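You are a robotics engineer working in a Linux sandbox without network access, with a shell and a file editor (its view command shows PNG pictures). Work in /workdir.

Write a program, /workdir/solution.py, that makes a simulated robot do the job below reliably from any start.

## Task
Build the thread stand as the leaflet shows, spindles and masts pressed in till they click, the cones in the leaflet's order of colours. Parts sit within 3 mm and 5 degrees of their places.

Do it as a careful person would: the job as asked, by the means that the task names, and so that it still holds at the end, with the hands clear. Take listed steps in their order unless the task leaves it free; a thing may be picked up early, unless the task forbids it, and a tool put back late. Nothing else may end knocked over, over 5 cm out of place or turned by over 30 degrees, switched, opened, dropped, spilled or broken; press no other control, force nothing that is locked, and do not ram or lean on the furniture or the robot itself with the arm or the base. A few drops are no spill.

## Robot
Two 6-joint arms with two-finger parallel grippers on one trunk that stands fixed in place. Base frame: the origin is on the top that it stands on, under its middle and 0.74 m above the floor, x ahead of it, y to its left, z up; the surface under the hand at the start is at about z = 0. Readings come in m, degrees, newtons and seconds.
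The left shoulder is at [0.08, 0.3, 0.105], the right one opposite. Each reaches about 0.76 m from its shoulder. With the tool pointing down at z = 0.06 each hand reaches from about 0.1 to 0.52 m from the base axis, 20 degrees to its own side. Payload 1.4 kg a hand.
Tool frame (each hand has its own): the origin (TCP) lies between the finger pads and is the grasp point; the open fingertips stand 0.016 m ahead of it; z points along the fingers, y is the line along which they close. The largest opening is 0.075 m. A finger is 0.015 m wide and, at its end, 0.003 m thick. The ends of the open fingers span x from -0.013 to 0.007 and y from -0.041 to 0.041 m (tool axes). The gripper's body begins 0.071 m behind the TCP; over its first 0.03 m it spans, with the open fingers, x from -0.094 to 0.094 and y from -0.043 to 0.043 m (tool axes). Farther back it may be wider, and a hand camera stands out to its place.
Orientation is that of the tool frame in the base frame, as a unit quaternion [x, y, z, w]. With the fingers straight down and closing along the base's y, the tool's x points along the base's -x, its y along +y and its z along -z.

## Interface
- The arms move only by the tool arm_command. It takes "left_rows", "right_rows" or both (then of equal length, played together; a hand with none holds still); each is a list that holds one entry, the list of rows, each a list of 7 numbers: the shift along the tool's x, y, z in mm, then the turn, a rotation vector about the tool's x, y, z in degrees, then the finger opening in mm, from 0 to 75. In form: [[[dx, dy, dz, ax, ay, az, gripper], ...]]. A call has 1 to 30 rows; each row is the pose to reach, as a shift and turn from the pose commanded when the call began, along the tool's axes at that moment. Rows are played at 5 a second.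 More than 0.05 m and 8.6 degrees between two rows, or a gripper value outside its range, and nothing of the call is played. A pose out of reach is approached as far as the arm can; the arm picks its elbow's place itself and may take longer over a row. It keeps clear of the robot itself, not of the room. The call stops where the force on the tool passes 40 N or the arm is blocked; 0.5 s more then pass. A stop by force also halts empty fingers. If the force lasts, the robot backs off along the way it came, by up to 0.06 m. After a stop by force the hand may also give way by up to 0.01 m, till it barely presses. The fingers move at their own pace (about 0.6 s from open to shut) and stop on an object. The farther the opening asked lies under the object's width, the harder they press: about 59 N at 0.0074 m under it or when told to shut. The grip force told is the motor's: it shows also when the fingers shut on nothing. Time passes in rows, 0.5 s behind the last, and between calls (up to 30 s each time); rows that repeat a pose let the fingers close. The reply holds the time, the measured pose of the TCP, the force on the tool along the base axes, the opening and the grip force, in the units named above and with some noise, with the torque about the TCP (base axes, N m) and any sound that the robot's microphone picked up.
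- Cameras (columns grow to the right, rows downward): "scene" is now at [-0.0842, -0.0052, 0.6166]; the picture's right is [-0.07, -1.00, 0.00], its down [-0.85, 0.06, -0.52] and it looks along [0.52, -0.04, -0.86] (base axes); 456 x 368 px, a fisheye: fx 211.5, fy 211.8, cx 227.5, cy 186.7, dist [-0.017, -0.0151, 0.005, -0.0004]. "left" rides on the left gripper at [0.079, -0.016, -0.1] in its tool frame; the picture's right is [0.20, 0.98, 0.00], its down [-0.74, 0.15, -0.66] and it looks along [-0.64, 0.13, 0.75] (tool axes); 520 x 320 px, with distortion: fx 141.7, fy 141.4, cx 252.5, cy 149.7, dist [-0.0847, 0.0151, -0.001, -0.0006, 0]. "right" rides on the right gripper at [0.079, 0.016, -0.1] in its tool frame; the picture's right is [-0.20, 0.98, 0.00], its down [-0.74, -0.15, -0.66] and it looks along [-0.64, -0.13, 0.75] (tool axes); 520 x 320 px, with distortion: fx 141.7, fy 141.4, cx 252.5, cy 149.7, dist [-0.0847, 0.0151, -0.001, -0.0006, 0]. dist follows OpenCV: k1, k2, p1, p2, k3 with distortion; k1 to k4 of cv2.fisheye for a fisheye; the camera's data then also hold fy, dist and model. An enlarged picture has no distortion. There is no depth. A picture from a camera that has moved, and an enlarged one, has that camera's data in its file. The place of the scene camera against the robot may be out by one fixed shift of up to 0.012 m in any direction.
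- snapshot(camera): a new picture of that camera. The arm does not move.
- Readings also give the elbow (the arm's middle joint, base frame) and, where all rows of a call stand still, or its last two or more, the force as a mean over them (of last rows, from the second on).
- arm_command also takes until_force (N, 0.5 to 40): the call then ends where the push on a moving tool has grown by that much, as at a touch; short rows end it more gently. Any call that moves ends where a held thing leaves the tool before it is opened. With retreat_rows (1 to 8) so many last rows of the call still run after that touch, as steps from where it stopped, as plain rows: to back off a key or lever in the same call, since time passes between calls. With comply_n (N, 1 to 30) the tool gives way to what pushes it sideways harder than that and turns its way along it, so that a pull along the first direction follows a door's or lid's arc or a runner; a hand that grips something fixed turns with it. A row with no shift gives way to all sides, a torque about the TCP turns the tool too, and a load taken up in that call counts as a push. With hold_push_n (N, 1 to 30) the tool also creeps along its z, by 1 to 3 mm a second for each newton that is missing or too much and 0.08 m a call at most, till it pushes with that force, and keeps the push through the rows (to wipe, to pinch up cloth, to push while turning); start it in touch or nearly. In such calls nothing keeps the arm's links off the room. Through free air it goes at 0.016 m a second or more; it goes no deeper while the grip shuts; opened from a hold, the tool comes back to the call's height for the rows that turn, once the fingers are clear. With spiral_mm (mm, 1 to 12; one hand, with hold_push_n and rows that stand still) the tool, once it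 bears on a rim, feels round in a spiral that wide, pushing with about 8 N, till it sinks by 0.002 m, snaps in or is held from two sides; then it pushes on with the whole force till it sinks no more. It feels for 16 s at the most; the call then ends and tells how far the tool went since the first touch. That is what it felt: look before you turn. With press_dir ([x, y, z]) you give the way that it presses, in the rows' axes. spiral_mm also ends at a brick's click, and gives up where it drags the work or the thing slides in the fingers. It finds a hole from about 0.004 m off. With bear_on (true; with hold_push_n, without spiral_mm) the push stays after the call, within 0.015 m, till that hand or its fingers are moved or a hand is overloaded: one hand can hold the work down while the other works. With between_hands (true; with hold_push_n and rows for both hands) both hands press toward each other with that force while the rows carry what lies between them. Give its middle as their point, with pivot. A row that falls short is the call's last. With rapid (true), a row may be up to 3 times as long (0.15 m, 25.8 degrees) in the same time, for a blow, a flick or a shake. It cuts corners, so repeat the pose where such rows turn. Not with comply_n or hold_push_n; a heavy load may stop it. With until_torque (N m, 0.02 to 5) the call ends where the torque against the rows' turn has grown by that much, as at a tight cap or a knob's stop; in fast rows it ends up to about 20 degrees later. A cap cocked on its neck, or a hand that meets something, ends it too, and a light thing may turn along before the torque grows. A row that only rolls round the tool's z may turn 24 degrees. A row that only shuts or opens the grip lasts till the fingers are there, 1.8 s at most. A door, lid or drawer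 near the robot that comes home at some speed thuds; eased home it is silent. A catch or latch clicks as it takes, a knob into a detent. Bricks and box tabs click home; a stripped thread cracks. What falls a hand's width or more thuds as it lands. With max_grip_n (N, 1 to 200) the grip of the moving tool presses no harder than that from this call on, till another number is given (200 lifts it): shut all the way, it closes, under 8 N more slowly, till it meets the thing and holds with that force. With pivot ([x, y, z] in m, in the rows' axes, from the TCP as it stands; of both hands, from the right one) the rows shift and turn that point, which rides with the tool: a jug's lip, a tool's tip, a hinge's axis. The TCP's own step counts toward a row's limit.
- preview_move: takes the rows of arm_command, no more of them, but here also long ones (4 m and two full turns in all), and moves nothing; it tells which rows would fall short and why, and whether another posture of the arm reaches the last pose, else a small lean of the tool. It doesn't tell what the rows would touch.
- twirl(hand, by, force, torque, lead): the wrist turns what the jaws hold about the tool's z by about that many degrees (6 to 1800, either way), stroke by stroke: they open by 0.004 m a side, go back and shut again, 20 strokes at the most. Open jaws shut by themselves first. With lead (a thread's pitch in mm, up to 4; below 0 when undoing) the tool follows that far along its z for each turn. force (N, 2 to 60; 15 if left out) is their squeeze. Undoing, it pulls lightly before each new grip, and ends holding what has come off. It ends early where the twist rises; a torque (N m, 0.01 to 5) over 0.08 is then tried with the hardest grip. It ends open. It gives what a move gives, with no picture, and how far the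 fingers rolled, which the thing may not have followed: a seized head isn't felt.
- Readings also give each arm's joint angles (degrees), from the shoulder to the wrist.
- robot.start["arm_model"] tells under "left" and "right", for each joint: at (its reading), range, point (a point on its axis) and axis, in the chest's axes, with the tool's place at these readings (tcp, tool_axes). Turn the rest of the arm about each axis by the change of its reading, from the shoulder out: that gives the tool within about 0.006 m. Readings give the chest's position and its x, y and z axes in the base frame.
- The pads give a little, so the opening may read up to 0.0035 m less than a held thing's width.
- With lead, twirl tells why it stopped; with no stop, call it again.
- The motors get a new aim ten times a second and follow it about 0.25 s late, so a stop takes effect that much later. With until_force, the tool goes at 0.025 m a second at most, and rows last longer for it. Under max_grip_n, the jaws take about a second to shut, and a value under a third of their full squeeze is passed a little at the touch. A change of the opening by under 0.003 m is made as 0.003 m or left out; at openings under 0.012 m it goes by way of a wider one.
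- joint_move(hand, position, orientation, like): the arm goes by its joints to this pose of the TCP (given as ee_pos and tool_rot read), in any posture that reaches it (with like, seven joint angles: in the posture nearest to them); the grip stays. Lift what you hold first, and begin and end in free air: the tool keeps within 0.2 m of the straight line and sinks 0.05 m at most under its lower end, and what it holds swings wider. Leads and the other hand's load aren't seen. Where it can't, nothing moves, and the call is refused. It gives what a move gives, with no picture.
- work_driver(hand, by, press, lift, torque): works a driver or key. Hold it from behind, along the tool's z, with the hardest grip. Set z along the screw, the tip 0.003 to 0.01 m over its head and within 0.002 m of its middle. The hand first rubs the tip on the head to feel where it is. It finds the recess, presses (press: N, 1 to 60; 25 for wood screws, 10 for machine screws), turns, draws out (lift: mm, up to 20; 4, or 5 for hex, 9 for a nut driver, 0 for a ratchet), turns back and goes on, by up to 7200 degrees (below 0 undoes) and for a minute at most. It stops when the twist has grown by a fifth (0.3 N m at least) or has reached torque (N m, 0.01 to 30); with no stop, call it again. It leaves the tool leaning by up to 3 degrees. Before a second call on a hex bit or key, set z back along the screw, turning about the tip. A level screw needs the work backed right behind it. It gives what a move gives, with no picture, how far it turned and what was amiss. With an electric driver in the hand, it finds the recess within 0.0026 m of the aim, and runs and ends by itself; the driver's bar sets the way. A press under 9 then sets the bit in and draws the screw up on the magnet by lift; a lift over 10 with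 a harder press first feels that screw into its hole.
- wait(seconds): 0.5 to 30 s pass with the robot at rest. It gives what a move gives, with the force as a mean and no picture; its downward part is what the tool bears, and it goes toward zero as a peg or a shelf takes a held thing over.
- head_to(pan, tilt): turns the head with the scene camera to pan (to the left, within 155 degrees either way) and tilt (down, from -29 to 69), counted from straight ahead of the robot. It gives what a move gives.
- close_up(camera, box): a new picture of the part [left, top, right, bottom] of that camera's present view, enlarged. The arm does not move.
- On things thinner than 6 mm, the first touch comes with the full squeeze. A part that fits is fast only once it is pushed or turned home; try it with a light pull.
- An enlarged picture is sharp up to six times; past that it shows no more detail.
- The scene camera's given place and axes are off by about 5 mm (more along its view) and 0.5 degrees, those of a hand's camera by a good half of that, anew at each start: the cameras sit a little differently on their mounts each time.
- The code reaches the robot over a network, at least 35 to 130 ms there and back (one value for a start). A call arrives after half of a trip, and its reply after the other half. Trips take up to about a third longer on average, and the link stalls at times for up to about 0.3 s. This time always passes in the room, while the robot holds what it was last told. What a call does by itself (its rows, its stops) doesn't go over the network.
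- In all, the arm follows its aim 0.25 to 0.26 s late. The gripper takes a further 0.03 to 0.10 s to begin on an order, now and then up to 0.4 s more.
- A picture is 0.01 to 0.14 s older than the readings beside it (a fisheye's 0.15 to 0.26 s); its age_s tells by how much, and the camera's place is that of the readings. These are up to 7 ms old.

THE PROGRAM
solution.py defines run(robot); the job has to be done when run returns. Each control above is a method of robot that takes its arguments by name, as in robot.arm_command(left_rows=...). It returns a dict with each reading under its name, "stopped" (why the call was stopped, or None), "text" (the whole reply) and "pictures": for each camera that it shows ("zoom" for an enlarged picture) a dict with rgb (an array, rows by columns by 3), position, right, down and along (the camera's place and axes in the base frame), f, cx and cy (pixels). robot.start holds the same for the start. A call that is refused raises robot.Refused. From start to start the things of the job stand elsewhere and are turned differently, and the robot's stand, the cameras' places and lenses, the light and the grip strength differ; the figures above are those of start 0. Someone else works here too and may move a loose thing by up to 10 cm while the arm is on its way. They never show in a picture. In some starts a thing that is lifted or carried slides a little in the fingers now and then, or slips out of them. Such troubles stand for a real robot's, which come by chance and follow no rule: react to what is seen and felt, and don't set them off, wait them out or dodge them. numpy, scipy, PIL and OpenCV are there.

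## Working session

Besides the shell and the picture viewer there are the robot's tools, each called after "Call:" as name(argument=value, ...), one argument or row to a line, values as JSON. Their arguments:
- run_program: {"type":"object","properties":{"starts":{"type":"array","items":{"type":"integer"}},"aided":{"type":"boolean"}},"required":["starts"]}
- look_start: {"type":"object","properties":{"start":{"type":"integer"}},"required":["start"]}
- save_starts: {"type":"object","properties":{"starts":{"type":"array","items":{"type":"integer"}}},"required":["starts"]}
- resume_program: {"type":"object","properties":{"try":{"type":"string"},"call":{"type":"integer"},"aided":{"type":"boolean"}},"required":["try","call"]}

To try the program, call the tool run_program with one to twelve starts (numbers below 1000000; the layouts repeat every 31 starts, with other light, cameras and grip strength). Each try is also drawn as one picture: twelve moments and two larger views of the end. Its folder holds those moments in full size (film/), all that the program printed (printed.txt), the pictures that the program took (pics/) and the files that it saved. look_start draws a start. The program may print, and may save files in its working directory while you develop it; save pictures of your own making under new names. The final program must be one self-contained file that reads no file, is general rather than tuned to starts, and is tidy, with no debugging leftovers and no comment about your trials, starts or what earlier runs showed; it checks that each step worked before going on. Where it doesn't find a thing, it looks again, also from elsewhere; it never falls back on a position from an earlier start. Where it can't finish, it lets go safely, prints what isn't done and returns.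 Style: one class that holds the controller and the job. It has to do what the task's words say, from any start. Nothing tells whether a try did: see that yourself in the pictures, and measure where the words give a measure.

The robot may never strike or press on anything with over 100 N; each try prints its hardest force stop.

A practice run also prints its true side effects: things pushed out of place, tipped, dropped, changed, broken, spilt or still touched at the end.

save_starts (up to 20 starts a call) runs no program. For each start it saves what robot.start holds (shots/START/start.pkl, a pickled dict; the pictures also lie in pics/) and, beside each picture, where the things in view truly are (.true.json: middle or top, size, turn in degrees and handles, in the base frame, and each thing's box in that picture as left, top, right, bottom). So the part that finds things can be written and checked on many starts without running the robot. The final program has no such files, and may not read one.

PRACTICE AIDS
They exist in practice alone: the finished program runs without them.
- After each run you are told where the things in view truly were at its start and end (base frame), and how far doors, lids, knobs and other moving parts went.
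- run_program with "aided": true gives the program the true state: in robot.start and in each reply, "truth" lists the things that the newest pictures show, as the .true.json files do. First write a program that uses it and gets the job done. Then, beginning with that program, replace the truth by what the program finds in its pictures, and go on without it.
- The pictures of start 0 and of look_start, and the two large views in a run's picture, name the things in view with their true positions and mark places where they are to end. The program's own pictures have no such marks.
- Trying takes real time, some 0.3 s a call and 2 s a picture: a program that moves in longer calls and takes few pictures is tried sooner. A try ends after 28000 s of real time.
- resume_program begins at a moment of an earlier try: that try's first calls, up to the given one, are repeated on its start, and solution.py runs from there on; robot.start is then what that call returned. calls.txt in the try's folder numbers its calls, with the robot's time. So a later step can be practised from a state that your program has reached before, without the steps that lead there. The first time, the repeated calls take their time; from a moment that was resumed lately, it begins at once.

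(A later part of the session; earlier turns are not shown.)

```bash
cd /workdir && cat src/35_arm.py src/60_plan.py
```

```text
# ---------------------------------------------------------------- what is known of an arm

def joint_twists(points, axes, at):
    """Columns: motion of the point `at` and turn of the tool for one radian of each joint."""
    return np.vstack([np.cross(axes, at - points).T, axes.T])


class ArmState:
    """Command, reading and calibration of one arm.

    The readings come from the motors. A Kalman filter learns from sightings of the base how the hand
    truly lies: joint offsets, sag under gravity, play, and a local rest that fades as the arm moves on.
    """
    DEGREE = np.pi / 180
    SPREAD = np.r_[np.array([0.7, 0.7, 1.2, 2.5, 1.5, 1.5]) * DEGREE,
                   np.array([0.05, 0.3, 0.2, 0.5, 0.8, 0.1]) * DEGREE,
                   np.full(6, 0.04 * DEGREE), np.full(6, 0.012),
                   np.full(3, 0.003), np.full(3, 0.4 * DEGREE), np.full(3, 0.008), np.full(3, 0.6 * DEGREE),
                   np.full(3, 0.002), np.full(3, 0.25 * DEGREE),
                   np.full(3, 0.0007), np.full(3, 0.15 * DEGREE)]
    LOCAL = np.s_[-6:]
    PLAY = np.array([0.12, 0.05, 0.02, 0.02, 0.07, 0.05]) * DEGREE
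    MIDDLE = np.array([0.0, 20.0, 80.0, 45.0, 0.0, 0.0])

    def __init__(self, hand, start):
        self.hand = hand
        self.sense = np.zeros(6)
        self.q = None
        self.x = np.zeros(len(self.SPREAD))
        self.x[12:18] = -self.PLAY
        self.P = np.diag(self.SPREAD ** 2)
        self.update(start)
        self.command = self.read.copy()
        self.lens = start['pictures'][hand]
        self.given_mount = inverse(self.read) @ camera_pose(self.lens)
        self.mount = self.given_mount.copy()
        self.opening = self.loose_opening = 0.075
        self.held, self.white, self.in_step, self.shunned = None, None, True, []

    def update(self, reply):
        hand = self.hand
        self.read = pose(reply[hand + '_ee_pos'], Rot.from_quat(reply[hand + '_tool_rot']).as_matrix())
        self.width = reply[hand + '_gripper_width']
        self.force = np.array(reply.get(hand + '_mean force', reply[hand + '_force']), float)
        q = joints_for(hand, self.read)
        if self.q is not None:
            step = q - self.q
            self.sense = np.clip(self.sense + np.sign(step) * np.maximum(abs(step) - 0.06, 0) / 0.15, -1, 1)
            keep = np.exp(-np.linalg.norm(step) / 25.0)
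            self.x[self.LOCAL] *= keep
            self.P[self.LOCAL] *= keep
            self.P[:, self.LOCAL] *= keep
            self.P[self.LOCAL, self.LOCAL] += np.diag(self.SPREAD[self.LOCAL] ** 2 * (1 - keep ** 2))
        self.q = q

    def camera_at(self, q):
        """True pose of the hand's camera at these joint readings, and its change with each state."""
        T, points, axes = arm_chain(self.hand, q)
        masses = np.array([[0, 0, 0], (points[1] + points[2]) / 2, (points[2] + points[3]) / 2,
                           (points[3] + points[4]) / 2, points[4], apply(T, [-0.04, 0, -0.09])])
        weights = np.array([0, 13.7, 9.8, 4.4, 3.9, 5.9])
        load = np.array([-cross(weights[j:] @ (masses[j:] - points[j]), UP) @ axes[j] for j in range(6)])
        causes = np.hstack([np.diag(v) for v in (np.ones(6), load - [0, 6, 5, 0.5, 0, 0], self.sense,
                                                 np.radians(q - self.MIDDLE))])
        T, points, axes = arm_chain(self.hand, q + np.degrees(causes @ self.x[:24]))
        camera = T @ self.given_mount
        eye, R, still = camera[:3, 3], T[:3, :3], np.zeros((3, 3))
        links = np.diff(points[1:5], axis=0)
        links /= np.linalg.norm(links, axis=1, keepdims=True)
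        rest = np.hstack([np.vstack([R, still]), np.vstack([still, R]), np.vstack([np.eye(3), still]),
                          joint_twists(points[[0, 0, 0]], np.eye(3), eye), np.vstack([links.T, still]),
                          joint_twists(points[1:4], links, eye), np.eye(6)])
        return nudged(camera, rest @ self.x[24:]), np.hstack([joint_twists(points, axes, eye) @ causes, rest])

    def tool_at(self, q):
        return self.camera_at(q)[0] @ inverse(self.mount)

    @property
    def tool(self):
        """Where the tool truly is."""
        return self.tool_at(self.q)

    def reading_for(self, T):
        """The pose that the readings show when the tool truly is at T."""
        guess = T
        for _ in range(3):
            q = joints_for(self.hand, guess)
            guess = T @ inverse(self.tool_at(q)) @ tool_pose(self.hand, q)
        return guess

    def joints_to(self, T):
        """The joint readings at which the tool truly is at T, or the nearest within reach."""
        return np.clip(joints_for(self.hand, self.reading_for(T)), JOINT_LOW + 1, JOINT_HIGH - 1)

    def joints_of(self, picture):
        return joints_for(self.hand, camera_pose(picture) @ inverse(self.given_mount))

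    def doubt(self, point):
        """About how far (m) the camera's idea of a point may be out."""
        camera, H = self.camera_at(self.q)
        d = point - camera[:3, 3]
        G = np.hstack([np.eye(3), np.cross(np.eye(3), d).T]) @ H
        return float(np.sqrt(np.trace(G @ self.P @ G.T)))

    def learn(self, q, seen, information):
        """Takes in a camera pose seen at the joint readings q, unless it is past belief."""
        noise = np.linalg.inv(information + np.diag([1e2] * 3 + [1e1] * 3)) + np.diag([1e-4] * 3 + [3e-4] * 3) ** 2
        before = self.x.copy()
        for _ in range(3):
            camera, H = self.camera_at(q)
            trust = np.linalg.inv(H @ self.P @ H.T + noise)
            gain, miss = self.P @ H.T @ trust, difference(seen, camera) + H @ (self.x - before)
            self.x = before + gain @ miss
        self.surprise = miss @ trust @ miss
        if self.surprise > 80:
            self.x = before
            return False
        self.P = self.P - gain @ H @ self.P
        self.P = (self.P + self.P.T) / 2
        return True


FINGERTIP = np.array([0.005, 0.0012, 0.015])


def fingertips(width):
    return FINGERTIP * [[1, -1, 1], [1, 1, 1]] + [[0, -width / 2, 0], [0, width / 2, 0]]


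def mount_from_fingertips(view, width):
    """The camera's pose in the tool frame, from the two dark fingertips before a light ground."""
    grey = cv2.GaussianBlur(view.rgb.astype(np.float32).mean(-1), (0, 0), 1.0)
    tips, seen = fingertips(width), []
    for tip in tips:
        pixel = view.pixel_size(tip)
        at, behind = view.project(np.array([tip, tip - [0, 0, 0.012]]))
        if not view.shows(np.array([tip]))[0]:
            return None
        rows, cols = np.indices(grey.shape)
        near = np.hypot(cols - at[0], rows - at[1]) < 0.014 / pixel
        finger, ground = np.percentile(grey[near], [2, 70])
        if finger > 0.65 * ground:
            return None
        labels, _ = ndimage.label(near & (grey < 0.65 * finger + 0.35 * ground))
        points = np.argwhere(labels == np.bincount(labels[labels > 0]).argmax())[:, ::-1]
        ahead = points @ unit(at - behind)
        seen.append(points[ahead > ahead.max() - 0.0006 / pixel].mean(0))
    fit = least_squares(lambda d: (view.project(tips - d) - seen).ravel(), np.zeros(3), x_scale=0.001)
    if np.linalg.norm(fit.x) > 0.012 or abs(fit.fun).max() * pixel > 0.001:
        return None
    return shifted(view.T, fit.x)


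# ---------------------------------------------------------------- planning

GRIP_HEIGHTS = {'spindle': (0.066, 0.082, 0.05), 'mast': (0.115, 0.135, 0.08), 'holder': (0.034, 0.042),
                'cone': (0.066, 0.076, 0.05, 0.036, 0.022)}
FRICTION = np.array([0.2, 0.5, 0.5, 0.35, 0.4, 0.4])
WEIGHT = {'spindle': 0.2, 'mast': 1.0, 'holder': 0.15, 'cone': 0.85, 'bar': 1.1}
STIFFNESS = np.array([80.0, 80.0, 80.0, 10.0, 10.0, 10.0])
ALLOWANCE = {'ground': 0.008, 'robot': -0.019}
NEVER = 60.0


@lru_cache(maxsize=None)
def hand_points(hand, millimetres):
    solids = hand_solids(hand, millimetres / 1000)
    return np.vstack([s.surface(0.007 if k in (0, 3) else 0.014) for k, s in enumerate(solids)])


def clearances(P, obstacles, enough=0.03):
    """For each set of points in P, its least distance from the obstacles."""
    x, y, z = across = np.ascontiguousarray(P.reshape(-1, 3).T)
    gaps, lowest, highest = np.full(len(x), enough), across.min(1), across.max(1)
    boxes = np.array([thing.box for thing in obstacles]) + [[-enough], [enough]]
    for k in np.flatnonzero(((boxes[:, 0] < highest) & (boxes[:, 1] > lowest)).all(1)):
        (x0, y0, z0), (x1, y1, z1) = boxes[k]
        near = np.flatnonzero((x > x0) & (x < x1) & (y > y0) & (y < y1) & (z > z0) & (z < z1))
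        if len(near):
            distances = obstacles[k].distance(across[:, near].T) + ALLOWANCE.get(obstacles[k].kind, 0)
            gaps[near] = np.minimum(gaps[near], distances)
    return gaps.reshape(P.shape[:2]).min(1)


def room_along(hand, joints, points, obstacles):
    """The room that the arm and the points on its tool have at each of these postures."""
    T, bends, _ = arm_chain(hand, joints)
    P = points @ T[:, :3, :3].transpose(0, 2, 1) + T[:, None, :3, 3]
    bones = np.concatenate([np.linspace(bends[:, 2], bends[:, 3], 6, axis=1), bends[:, 4:5]], axis=1)
    upper, Q = (bends[:, 2] - bends[:, 1]) / UPPER_ARM, P - bends[:, None, 1]
    along = (Q @ upper[..., None])[..., 0]
    aside = np.sqrt(np.maximum(np.einsum('ijk,ijk->ij', Q, Q) - along ** 2, 0))
    own = corner_distance(aside - 0.068, abs(along - UPPER_ARM / 2) - UPPER_ARM / 2 - 0.034).min(1) - 0.006
    return np.min([clearances(P, obstacles, 0.04), clearances(bones, obstacles, 0.09) - 0.045, own], axis=0)


class Grip:
    """A way to hold a part: the tool's pose in the part's frame, the width between the pads, and its cost."""

    def __init__(self, T, width, cost=0.0):
        self.T, self.width, self.cost = T, width, cost
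        self.camera_below = T[2, 0] < 0.05

    def eased(self):
        """A holder rights itself, so a hand that leans far may let it go on the edge of its flange."""
        toward = unit(self.T[:3, 2] * [1, 1, 0])
        tip = np.clip(angle_between(self.T[:3, 2], -UP) - 35, 0, 30)
        return Grip(pose(0.02 * toward, turn(cross(UP, toward), tip)) @ pose(-0.02 * toward) @ self.T, self.width)


def grip_depths(kind, lean):
    """How far ahead of the TCP the part's axis may pass. A lying rod is pinched by the fingers' very corners."""
    if abs(lean) > 45 and COLOUR_OF.get(kind) == 'steel':
        ahead = np.sign(lean) * tool_axes(0, lean)[0]
        return [0.016 + (max(-0.010 * ahead[0], 0.005 * ahead[0]) - 0.0028) / ahead[2]]
    return [0] + ([0.007] if kind == 'cone' and abs(lean) > 45 else [0.01] if kind != 'cone' and abs(lean) > 25 else [])


@lru_cache(maxsize=None)
def grips(kind):
    part, found = Thing(kind, np.eye(4)), []
    if kind == 'bar':
        for roll, width in ((0, 0.022), (90, 0.012), (270, 0.012)):
            for lean, depth, along in product(range(-40, 41, 5), (0.005, 0.010), 0.029 * np.arange(-3, 4)):
                T = pose(part.middle + [0, along, 0], turn([0, 1, 0], roll) @ tool_axes(90, lean)) @ pose([0, 0, -depth])
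                found.append(Grip(T, width, (lean / 30) ** 2 + 50 * depth + 35 * abs(along) + (3 if roll else 0)))
    else:
        leans = [*range(-130, -60, 10), *range(-60, 70, 5), *range(70, 141, 10)]
        for (rank, height), lean in product(enumerate(GRIP_HEIGHTS[kind]), leans):
            for depth in grip_depths(kind, lean) if rank < 2 or abs(lean) > 45 else ():
                T = pose([0, 0, height], tool_axes(0, lean)) @ pose([0, 0, -depth])
                width = 2 * next(np.interp(height - 0.01, [s.z0, s.z1], [s.r0, s.r1])
                                 for s in part.solids if s.z1 > height - 0.01)
                awkward = min(((abs(lean) - 10) / 20) ** 2, 1 + abs(lean) / 50)
                found.append(Grip(T, width, awkward + 0.5 * rank + 60 * depth + (lean < 0)))
    body = np.vstack([s.surface(0.01) for hand in SIDE for s in hand_solids(hand, 0)[6:]])
    return sorted((g for g in found if part.distance(apply(g.T, body)).min() > 0.008), key=lambda g: g.cost)


def pushing(hand, q, point, force):
    """The joint command under which the soft arm, standing at q, pushes `point` of its tool down."""
    T, points, axes = arm_chain(hand, q)
    lever = (T[..., :3, :3] @ point + T[..., :3, 3])[..., None, :] - points
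    return q - np.degrees((axes[..., 0] * lever[..., 1] - axes[..., 1] * lever[..., 0]) * force / STIFFNESS)


def bearing(arm, q):
    """The joint command under which the arm stays at q with what it holds."""
    return pushing(arm.hand, q, arm.held.centre, -WEIGHT[arm.held.kind]) if arm.held else q


def posture_costs(arm, T, push=None):
    """How awkward the arm is at each of these tool poses; `push` is a point of the tool that has to press."""
    q = joints_for(arm.hand, T) - np.degrees(arm.x[:6])
    margin = joint_margin(q)
    if push is not None:
        margin = np.minimum(margin, joint_margin(pushing(arm.hand, q, push, 25)))
    costs = np.maximum(0, (9 - margin) / 4) ** 2 + (q[..., 4] / 50) ** 2 + (q[..., 5] / 70) ** 2
    return np.where(margin < 2.5, NEVER, costs)


# A pose T of the tool at its work, with the straight way `free` by which the open hand comes or leaves, the
# straight way `carry` by which it brings or lifts the part, and the slot that it serves.
Way = namedtuple('Way', 'cost T free carry opening slot')
Plan = namedtuple('Plan', 'cost arm part grip take put targets')


def sight_costs(arm, T, foot, eye):
    """Aiming needs the part's foot in plain view of the scene camera, and the hand's camera to look across."""
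    P, place = hand_points(arm.hand, 20) - foot, apply(T[0], foot)
    aside = np.sqrt(((P * P).sum(1) - (unit(eye - place) @ T[:, :3, :3] @ P.T) ** 2).min(1))
    across = abs(wrap(heading(place - eye) - heading(place - (T @ arm.mount)[:, :3, 3]), 180))
    return 3 * np.clip((0.025 - aside) / 0.02, 0, 1) + 1.5 * np.clip((65 - across) / 40, 0, 1)


def crowding_cost(room):
    return max(0, (0.013 - room) / 0.004) ** 2 + max(0, -room / 0.001)


def best_way(arm, part, grip, carry, obstacles, bound=NEVER, eye=None, press=False):
    """The cheapest way to have the part, where it is, in this grip. `eye` is to see the part's foot."""
    foot, lying = inverse(grip.T)[:3, 3], part.kind != 'bar' and part.lean > 45
    spins = np.arange(0, 360, 180 if part.kind == 'bar' else 10)
    if lying:
        spins = heading(-part.T[2, :3]) - heading(grip.T[:3, 2]) + np.array([0, -8, 8])
    T = part.T @ pose(np.zeros(3), about(2, np.radians(spins))) @ grip.T
    costs = np.where(T[:, 2, 2] < 0.2, posture_costs(arm, T, foot if press else None), NEVER)
    T, costs = T[costs < bound], costs[costs < bound]
    if len(T) == 0:
        return None
    frees = np.array([-0.075 * T[:, :3, 2], np.tile(0.07 * UP, (len(T), 1))])
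    costs = np.maximum(costs, posture_costs(arm, shifted(T, carry)))
    costs = np.maximum(costs, posture_costs(arm, shifted(T, frees))) + [[0], [0.2]] + lying * (T[:, 2, 1] / 0.2) ** 2
    for S in arm.shunned:
        costs += 3 * ((np.linalg.norm(T[:, :3, 3] - S[:3, 3], axis=1) < 0.025) & ((T * S)[:, :3, :3].sum((1, 2)) > 2.93))
    if eye is not None and part.kind != 'bar':
        costs += sight_costs(arm, T, foot, eye - 0.7 * carry)

    @lru_cache(maxsize=None)
    def room(k, opening, way=None):
        steps = [0 * carry] if way is None else [*np.outer((0.15, 0.3, 0.5, 0.75, 1), frees[way, k]),
                                                 *np.outer((0.3, 0.65, 1), carry)]
        joints = joints_for(arm.hand, shifted(T[k], np.array(steps)))
        return room_along(arm.hand, joints, hand_points(arm.hand, round(opening * 1000)), obstacles).min()

    best = None
    for way, k in zip(*np.unravel_index(np.argsort(costs, axis=None), costs.shape)):
        for extra, spare in ((0, 0.024), (0.4, 0.015), (1.5, 0.009)):
            cost, opening = costs[way, k] + extra, min(grip.width + spare, 0.075)
            if cost >= bound or room(k, opening) < -0.015:
                break
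            if cost + crowding_cost(room(k, opening)) < bound:
                cost += crowding_cost(min(room(k, opening), room(k, opening, way)))
                if cost < bound:
                    best, bound = Way(cost, T[k], frees[way, k], carry, opening, None), cost
    return best


def raised(hand, T, height):
    """Joints for the tool this much higher, leaning outward as far as it must to reach."""
    outward = unit(cross(T[:3, 3] - arm_foot(hand), UP))
    leans = Rot.from_rotvec(np.outer(np.radians(np.arange(0, 61, 5)), outward)).as_matrix()
    q = joints_for(hand, pose(T[:3, 3] + height * UP, leans @ T[:3, :3]))
    return np.clip(q[np.argmax(np.minimum(joint_margin(q), 6))], JOINT_LOW + 2, JOINT_HIGH - 2)


def through(hand, postures):
    """Postures in short steps from the first through the others."""
    path = [postures[0]]
    for a, b in zip(postures, postures[1:]):
        distance, angle = gap(tool_pose(hand, a), tool_pose(hand, b))
        count = int(max(distance / 0.025, angle / 6, abs(b - a).max() / 5)) + 1
        path += list(np.linspace(a, b, count + 1)[1:])


def route(hand, start, goal, points, obstacles):
    """Postures from one tool pose to another that keep clear of the obstacles, or as clear as can be."""
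    a, b = (joints_for(hand, T) for T in (start, goal))
    heights = (0, 0.03, 0.07, 0.12, 0.18)
    vias = [[raised(hand, T, h) for T, h in ((start, i), (goal, j)) if h]
            for i, j in sorted(product(heights, heights), key=sum)]
    random = np.random.default_rng(0)
    for _ in range(60):
        ends = vias[random.integers(len(heights) ** 2)]
        middle = raised(hand, tool_pose(hand, (a + b) / 2 + random.normal(size=6) * 18), random.uniform(0, 0.2))
        vias.append(ends[:1] + [middle] + ends[1:])
    best = (np.inf, None)
    for via in vias:
        path = through(hand, [a, *via, b])
        room, gone = room_along(hand, path, points, obstacles), np.arange(len(path))
        wanted = np.minimum(0.028, np.minimum(room[0] + 0.004 * gone, room[-1] + 0.004 * gone[::-1]))
        lack = (wanted - room).max()
        if lack < best[0]:
            best = (lack, path)
        if lack < 0.003:
            break
    return best[1]
```

```bash
cd /workdir && cat src/10_kin.py src/30_base.py
```

```text
from collections import namedtuple
from contextlib import contextmanager
from functools import lru_cache
from itertools import permutations, product

import numpy as np
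import cv2
from scipy.spatial.transform import Rotation as Rot
from scipy.optimize import least_squares
from scipy import ndimage

UP = np.array([0.0, 0.0, 1.0])
SIDE = {'left': 1.0, 'right': -1.0}


def unit(v):
    v = np.asarray(v, float)
    return v / (np.linalg.norm(v) + 1e-12)


def cross(a, b):
    return np.array([a[1] * b[2] - a[2] * b[1], a[2] * b[0] - a[0] * b[2], a[0] * b[1] - a[1] * b[0]])


def from_rotvec(v):
    return cv2.Rodrigues(np.array(v, float))[0]


def rotvec(R):
    return cv2.Rodrigues(np.ascontiguousarray(R))[0].ravel()


def turn(axis, degrees):
    return from_rotvec(unit(axis) * np.radians(degrees))


def about(k, radians):
    """The rotation about the k-th axis, or a stack of them."""
    R, i, j = np.zeros(np.shape(radians) + (3, 3)), (k + 1) % 3, (k + 2) % 3
    R[..., k, k], R[..., i, i], R[..., j, i] = 1, np.cos(radians), np.sin(radians)
    R[..., j, j], R[..., i, j] = R[..., i, i], -R[..., j, i]
    return R


def angle_between(a, b):
    return np.degrees(np.arccos(np.clip(unit(a) @ unit(b), -1, 1)))


def swing(a, b):
    """The smallest rotation that takes direction a to direction b."""
    return turn(cross(a, b), angle_between(a, b))


def heading(v):
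    return np.degrees(np.arctan2(v[..., 1], v[..., 0]))


def wrap(degrees, period=360.0):
    return (degrees + period / 2) % period - period / 2


def pose(p, R=np.eye(3)):
    T = np.zeros(np.broadcast_shapes(np.shape(p)[:-1], R.shape[:-2]) + (4, 4))
    T[..., :3, :3], T[..., :3, 3], T[..., 3, 3] = R, p, 1
    return T


def inverse(T):
    return pose(-T[:3, :3].T @ T[:3, 3], T[:3, :3].T)


def apply(T, p):
    return np.asarray(p, float) @ T[:3, :3].T + T[:3, 3]


def shifted(T, d):
    return pose(T[..., :3, 3] + d, T[..., :3, :3])


def nudged(T, x):
    """The pose shifted by x[:3] and turned about its own origin by the rotation vector x[3:]."""
    return pose(T[:3, 3] + x[:3], from_rotvec(x[3:]) @ T[:3, :3])


def difference(A, B):
    """What `nudged` needs to take pose B to pose A."""
    return np.r_[A[:3, 3] - B[:3, 3], rotvec(A[:3, :3] @ B[:3, :3].T)]


def blend(A, B, t):
    R = A[:3, :3] @ from_rotvec(t * rotvec(A[:3, :3].T @ B[:3, :3]))
    return pose((1 - t) * A[:3, 3] + t * B[:3, 3], R)


def gap(A, B):
    """Distance (m) and angle (degrees) between two poses."""
    return (np.linalg.norm(A[:3, 3] - B[:3, 3]),
            np.degrees(np.linalg.norm(rotvec(A[:3, :3].T @ B[:3, :3]))))


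def tool_axes(yaw, tilt):
    """Fingers lean `tilt` degrees from straight down toward the heading `yaw`; they close level."""
    return turn(UP, yaw) @ turn([0, 1, 0], -tilt) @ np.diag([-1.0, 1.0, -1.0])


# ---------------------------------------------------------------- arm geometry

UPPER_ARM, FOREARM, FOREARM_BEND = 0.264, float(np.hypot(0.245, 0.06)), float(np.arctan2(0.06, 0.245))
WRIST_LINK, WRIST_TO_TCP = 0.074, np.array([0.044, 0.0, 0.1663])
JOINT_LOW = np.array([-148.0, -88.0, 2.0, -88.0, -88.0, -118.0])
JOINT_HIGH = np.array([148.0, 118.0, 175.0, 88.0, 88.0, 118.0])


def arm_foot(hand):
    return np.array([0.06, 0.3 * SIDE[hand], 0.105])


def joints_for(hand, T):
    """Joint angles (degrees: base, shoulder, elbow, pitch, yaw, roll) for a tool pose, or for a stack of them.
    The elbow is stretched out where the pose is too far."""
    R = T[..., :3, :3]
    x, y, z = np.moveaxis(T[..., :3, 3] - R @ WRIST_TO_TCP - arm_foot(hand), -1, 0)
    base = np.arctan2(y, x)
    L = about(2, -base) @ R
    yaw = np.arcsin(np.clip(L[..., 1, 2], -1, 1))
    pitch = np.arctan2(L[..., 0, 2], L[..., 2, 2]) % (2 * np.pi)
    c, s = np.cos(pitch), np.sin(pitch)
    roll = np.arctan2(s * L[..., 2, 1] - c * L[..., 0, 1], c * L[..., 0, 0] - s * L[..., 2, 0])
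    r, z = np.hypot(x, y) - 0.02 - WRIST_LINK * s, z - WRIST_LINK * c
    bend = np.arccos(np.clip((r * r + z * z - UPPER_ARM ** 2 - FOREARM ** 2) / (2 * UPPER_ARM * FOREARM), -1, 1))
    shoulder = np.arctan2(r, z) - np.arctan2(FOREARM * np.sin(bend), UPPER_ARM + FOREARM * np.cos(bend))
    elbow = bend + FOREARM_BEND
    return np.degrees(np.stack([base, shoulder, elbow, pitch - shoulder - elbow, yaw, roll], -1))


def arm_chain(hand, q):
    """Tool pose, and a point on and the direction of each joint's axis; for one posture or a stack of them."""
    q = np.radians(np.moveaxis(q, -1, 0))
    R = about(2, q[0])
    p = arm_foot(hand) + R @ [0.02, 0, 0]
    points, axes = [arm_foot(hand) + 0 * p], [R[..., 2]]
    for angle, link in ((q[1], [0, 0, UPPER_ARM]), (q[2], [-0.06, 0, 0.245]), (q[3], [0, 0, WRIST_LINK])):
        points.append(p)
        axes.append(R[..., 1])
        R = R @ about(1, angle)
        p = p + R @ link
    axes.append(-R[..., 0])
    R = R @ about(0, -q[4])
    axes.append(R[..., 2])
    R = R @ about(2, q[5])
    return pose(p + R @ WRIST_TO_TCP, R), np.stack(points + [p, p], -2), np.stack(axes, -2)


def tool_pose(hand, q):
    return arm_chain(hand, q)[0]


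def joint_margin(q):
    """Degrees that the nearest joint has left; below 0 when out of reach."""
    return np.minimum(np.minimum(q - JOINT_LOW, JOINT_HIGH - q).min(-1), (q[..., 2] - 26) / 2)


# ---------------------------------------------------------------- the stand's base
# Its frame: origin at the middle hole on the top face, x away from the numbers, y toward number 1.

MAT_Z, BASE_Z = 0.006, 0.030
BASE_FRONT, BASE_BACK, BASE_HALF = -0.063, 0.047, 0.170
SPINDLE_HOLES = np.array([[0.0, 0.058 * k, 0.0] for k in (2, 1, 0, -1, -2)])
MAST_HOLES = np.array([[0.0, 0.155, 0.0], [0.0, -0.155, 0.0]])
NUMBERS = np.array([[-0.0417, 0.1158, 0], [-0.0412, 0.0580, 0], [-0.0410, -0.0006, 0],
                    [-0.0407, -0.0585, 0], [-0.0405, -0.1160, 0]])
BASE_MARKS = np.vstack([SPINDLE_HOLES, MAST_HOLES, NUMBERS])
IS_NUMBER = np.arange(12) >= 7
BASE_CORNERS = np.array([[x, y, 0.0] for x in (BASE_FRONT, BASE_BACK) for y in (-BASE_HALF, BASE_HALF)])


def grid(xs, ys, z=0.0):
    return np.stack(np.broadcast_arrays(np.asarray(xs)[:, None], np.asarray(ys)[None, :], z), -1).astype(float)


BASE_TOP = grid(np.linspace(BASE_FRONT, BASE_BACK, 6), np.linspace(-BASE_HALF, BASE_HALF, 18)).reshape(-1, 3)


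def disc(radius):
    n = 2 * max(1, int(round(radius))) + 1
    return cv2.getStructuringElement(cv2.MORPH_ELLIPSE, (n, n))


def pale_ratio(rgb):
    return (rgb[..., 2] + 2.0) / (rgb[..., 0] + 2.0)


def dark_marks(view, frame, reach, step):
    """Holes and numbers on a pale face in the plane of `frame`: rows of x, y, is it a number."""
    xs = np.arange(BASE_FRONT - reach, BASE_BACK + reach, step)
    ys = np.arange(-BASE_HALF - reach, BASE_HALF + reach, step)
    P = apply(frame, grid(xs, ys))
    rgb, shown = view.sample(P), view.shows(P)
    grey = cv2.GaussianBlur(rgb[..., :2].mean(-1), (0, 0), 0.0004 / step)
    size = int(0.015 / step) | 1
    ground = cv2.morphologyEx(grey, cv2.MORPH_CLOSE, np.ones((size, size), np.uint8))
    dark = 1 - grey / (ground + 1)
    count, labels, stats, _ = cv2.connectedComponentsWithStats((dark > 0.2).astype(np.uint8))
    marks, pad = [], int(0.004 / step)
    for k in range(1, count):
        c, r, w, h, area = stats[k]
        if not 0.004 < min(w, h) * step or max(w, h) * step > 0.032 or min(r, c) < pad:
            continue
        box = np.s_[r - pad:r + h + pad, c - pad:c + w + pad]
        body = (labels[box] == k).astype(np.uint8)
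        core = cv2.dilate(body, disc(0.0015 / step)) > 0
        rim = (cv2.dilate(body, disc(0.003 / step)) > 0) & ~core
        if not shown[box][rim].all():
            continue
        low, level = np.percentile(grey[box][rim], [3, 50])
        if level < 60 or low < 0.8 * level or not 0.66 < np.median(pale_ratio(rgb[box][rim])) < 1.15:
            continue
        number = max(w, h) * step > 0.0145
        depth = 1 - grey[box] / level
        if depth[core].max() < 0.25:
            continue
        weight = np.clip(depth - 0.07, 0, 1.0 if number else 0.25) * core
        i, j = ndimage.center_of_mass(weight)
        marks.append([xs[r - pad] + i * step, ys[c - pad] + j * step, number])
    return np.array(marks, float).reshape(-1, 3)


def match_marks(marks, reach):
    """Pairs (mark, model mark) under the likeliest shift, turn and scale of the pattern."""
    seen, model = marks[:, 0] + 1j * marks[:, 1], BASE_MARKS[:, 0] + 1j * BASE_MARKS[:, 1]
    alike = (marks[:, 2:] > 0) == IS_NUMBER
    i, j = np.nonzero(alike & (abs(seen[:, None] - model) < reach))
    if len(i) == 0:
        return []
    a, b = np.triu_indices(len(i), 1)
    apart = abs(model[j[a]] - model[j[b]]) > 0.05
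    a, b = a[apart], b[apart]
    scale = (seen[i[a]] - seen[i[b]]) / (model[j[a]] - model[j[b]])
    a, scale = np.r_[a, np.arange(len(i))], np.r_[scale, np.ones(len(i))]
    near = abs(scale - 1) < min(0.04 + 3 * reach, 0.3)
    a, scale = a[near], scale[near]
    guess = seen[i[a], None] + scale[:, None] * (model - model[j[a], None])
    miss = np.where(alike, abs(seen[:, None] - guess[:, None, :]), 1.0)
    slack = min(0.002 + reach / 8, 0.007)
    score = np.clip(1 - (miss.min(1) / slack) ** 2 / 2, 0, 1).sum(1) - 0.8 * abs(guess - model).mean(1) / reach
    miss = miss[np.argmax(score)]
    return [(miss[:, m].argmin(), m) for m in range(len(model)) if miss[:, m].min() < 1.4 * slack]


def base_edges(view, frame, reach):
    """Points on the outline of the pale top: model points, their outward normals, where they are seen."""
    eye = apply(inverse(frame), view.eye)
    along, across = np.arange(-0.162, 0.163, 0.012), np.arange(-0.055, 0.04, 0.01)
    sides = [(grid([BASE_FRONT], along)[0], [-1, 0, 0], 0)]
    if eye[0] < BASE_BACK:
        sides.append((grid([BASE_BACK], along)[0], [1, 0, 0], 2))
    sides += [(grid(across, [s * BASE_HALF])[:, 0], [0, s, 0], 2) for s in (1, -1) if s * eye[1] < BASE_HALF]
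    found = []
    for points, normal, channel in sides:
        normal = np.array(normal, float)
        strip = np.linspace(-0.004, 0.004, 9)[:, None, None] * np.cross(UP, normal)
        for p in points:
            uv = view.project(apply(frame, np.array([p, p + 0.001 * normal, p + 0.001 * np.cross(UP, normal)])))
            tangent = unit(uv[2] - uv[0])
            pixel = 0.001 / max(abs((uv[1] - uv[0]) @ [-tangent[1], tangent[0]]), 1e-3)
            if pixel > 0.004:
                continue
            half = int(min(reach / pixel, 12) * 2) + 7
            offsets = np.arange(-half, half + 1) * pixel / 2
            P = apply(frame, p + strip + offsets[:, None] * normal)
            if not view.shows(P).all():
                continue
            rgb = view.sample(P).mean(0)
            level = rgb[:, channel]
            k = 6 + int(np.argmax(level[4:-8] - level[8:-4]))
            inside, outside = level[k - 6:k - 3].mean(), level[k + 4:k + 7].mean()
            if outside > 0.85 * inside or inside < 50 or not 0.66 < pale_ratio(rgb[k - 5]) < 1.15:
                continue
            share = np.clip((level[k - 4:k + 5] - outside) / (inside - outside), 0, 1).sum()
            found.append((p, normal, p + normal * (offsets[k - 4] + (share - 0.5) * pixel / 2)))
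    return found


class Sighting:
    """Features of the base seen in one picture; `view` holds the camera pose that fits them."""

    def __init__(self, view, frame, pairs, marks, edges):
        self.view, self.marks, self.edges = view, len(pairs), len(edges)
        self.which = [m for _, m in pairs]
        self.model = np.array([BASE_MARKS[m] for _, m in pairs] * 2 + [e[0] for e in edges]).reshape(-1, 3)
        seen = [[*marks[i, :2], 0] for i, _ in pairs] * 2 + [e[2] for e in edges]
        self.uv = view.project(apply(frame, np.array(seen).reshape(-1, 3)))
        normals = [[1.0, 0.0]] * len(pairs) + [[0.0, 1.0]] * len(pairs)
        for p, normal, _ in edges:
            a, b = view.project(apply(frame, np.array([p, p + 0.001 * np.cross(UP, normal)])))
            normals.append(unit([a[1] - b[1], b[0] - a[0]]) * 0.6)
        self.normals = np.array(normals).reshape(-1, 2)

    def misses(self, camera, frame):
        """Pixels between the features and where this camera pose puts them."""
        self.view.T, kept = camera, self.view.T
        miss = ((self.view.project(apply(frame, self.model)) - self.uv) * self.normals).sum(1)
        self.view.T = kept
        return miss

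    def information(self, frame):
        """How well these features fix the camera's pose (inverse covariance of a nudge)."""
        miss = self.misses(self.view.T, frame)
        J = np.array([self.misses(nudged(self.view.T, 1e-4 * e), frame) - miss for e in np.eye(6)]).T / 1e-4
        J = J[abs(miss) < 0.8] / 0.25
        return J.T @ J


def sight_base(view, frame, reach):
    """Registers the picture on the base, expected at `frame` within `reach` metres. None if it isn't seen."""
    start, sighting = view.T, None
    spread = np.array([reach / 2] * 3 + [reach * 2.5] * 3)
    for rounds_left in (2, 1, 0)[reach < 0.012:]:
        marks = dark_marks(view, frame, reach + 0.006, 0.001 if reach > 0.012 else 0.0005)
        pairs = match_marks(marks, reach)
        edges = base_edges(view, frame, reach) if reach < 0.012 else []
        if len(pairs) < (4 if reach >= 0.012 else 1):
            return None
        sighting = Sighting(view, frame, pairs, marks, edges)
        now = difference(view.T, start)
        for scale in (3.0, 0.4):
            now = least_squares(lambda x: np.r_[sighting.misses(nudged(start, x), frame), 0.3 * x / spread],
                                now, x_scale=0.01, loss='cauchy', f_scale=scale, max_nfev=25).x
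        sighting.view = view = view.moved(nudged(start, now))
        reach = 0.003 if reach < 0.012 else 0.008
    miss = abs(sighting.misses(view.T, frame))
    sighting.inliers = int((miss < 0.8).sum())
    sighting.error = float(np.median(miss))
    return sighting if sighting.inliers >= max(8, 0.5 * len(miss)) else None
```

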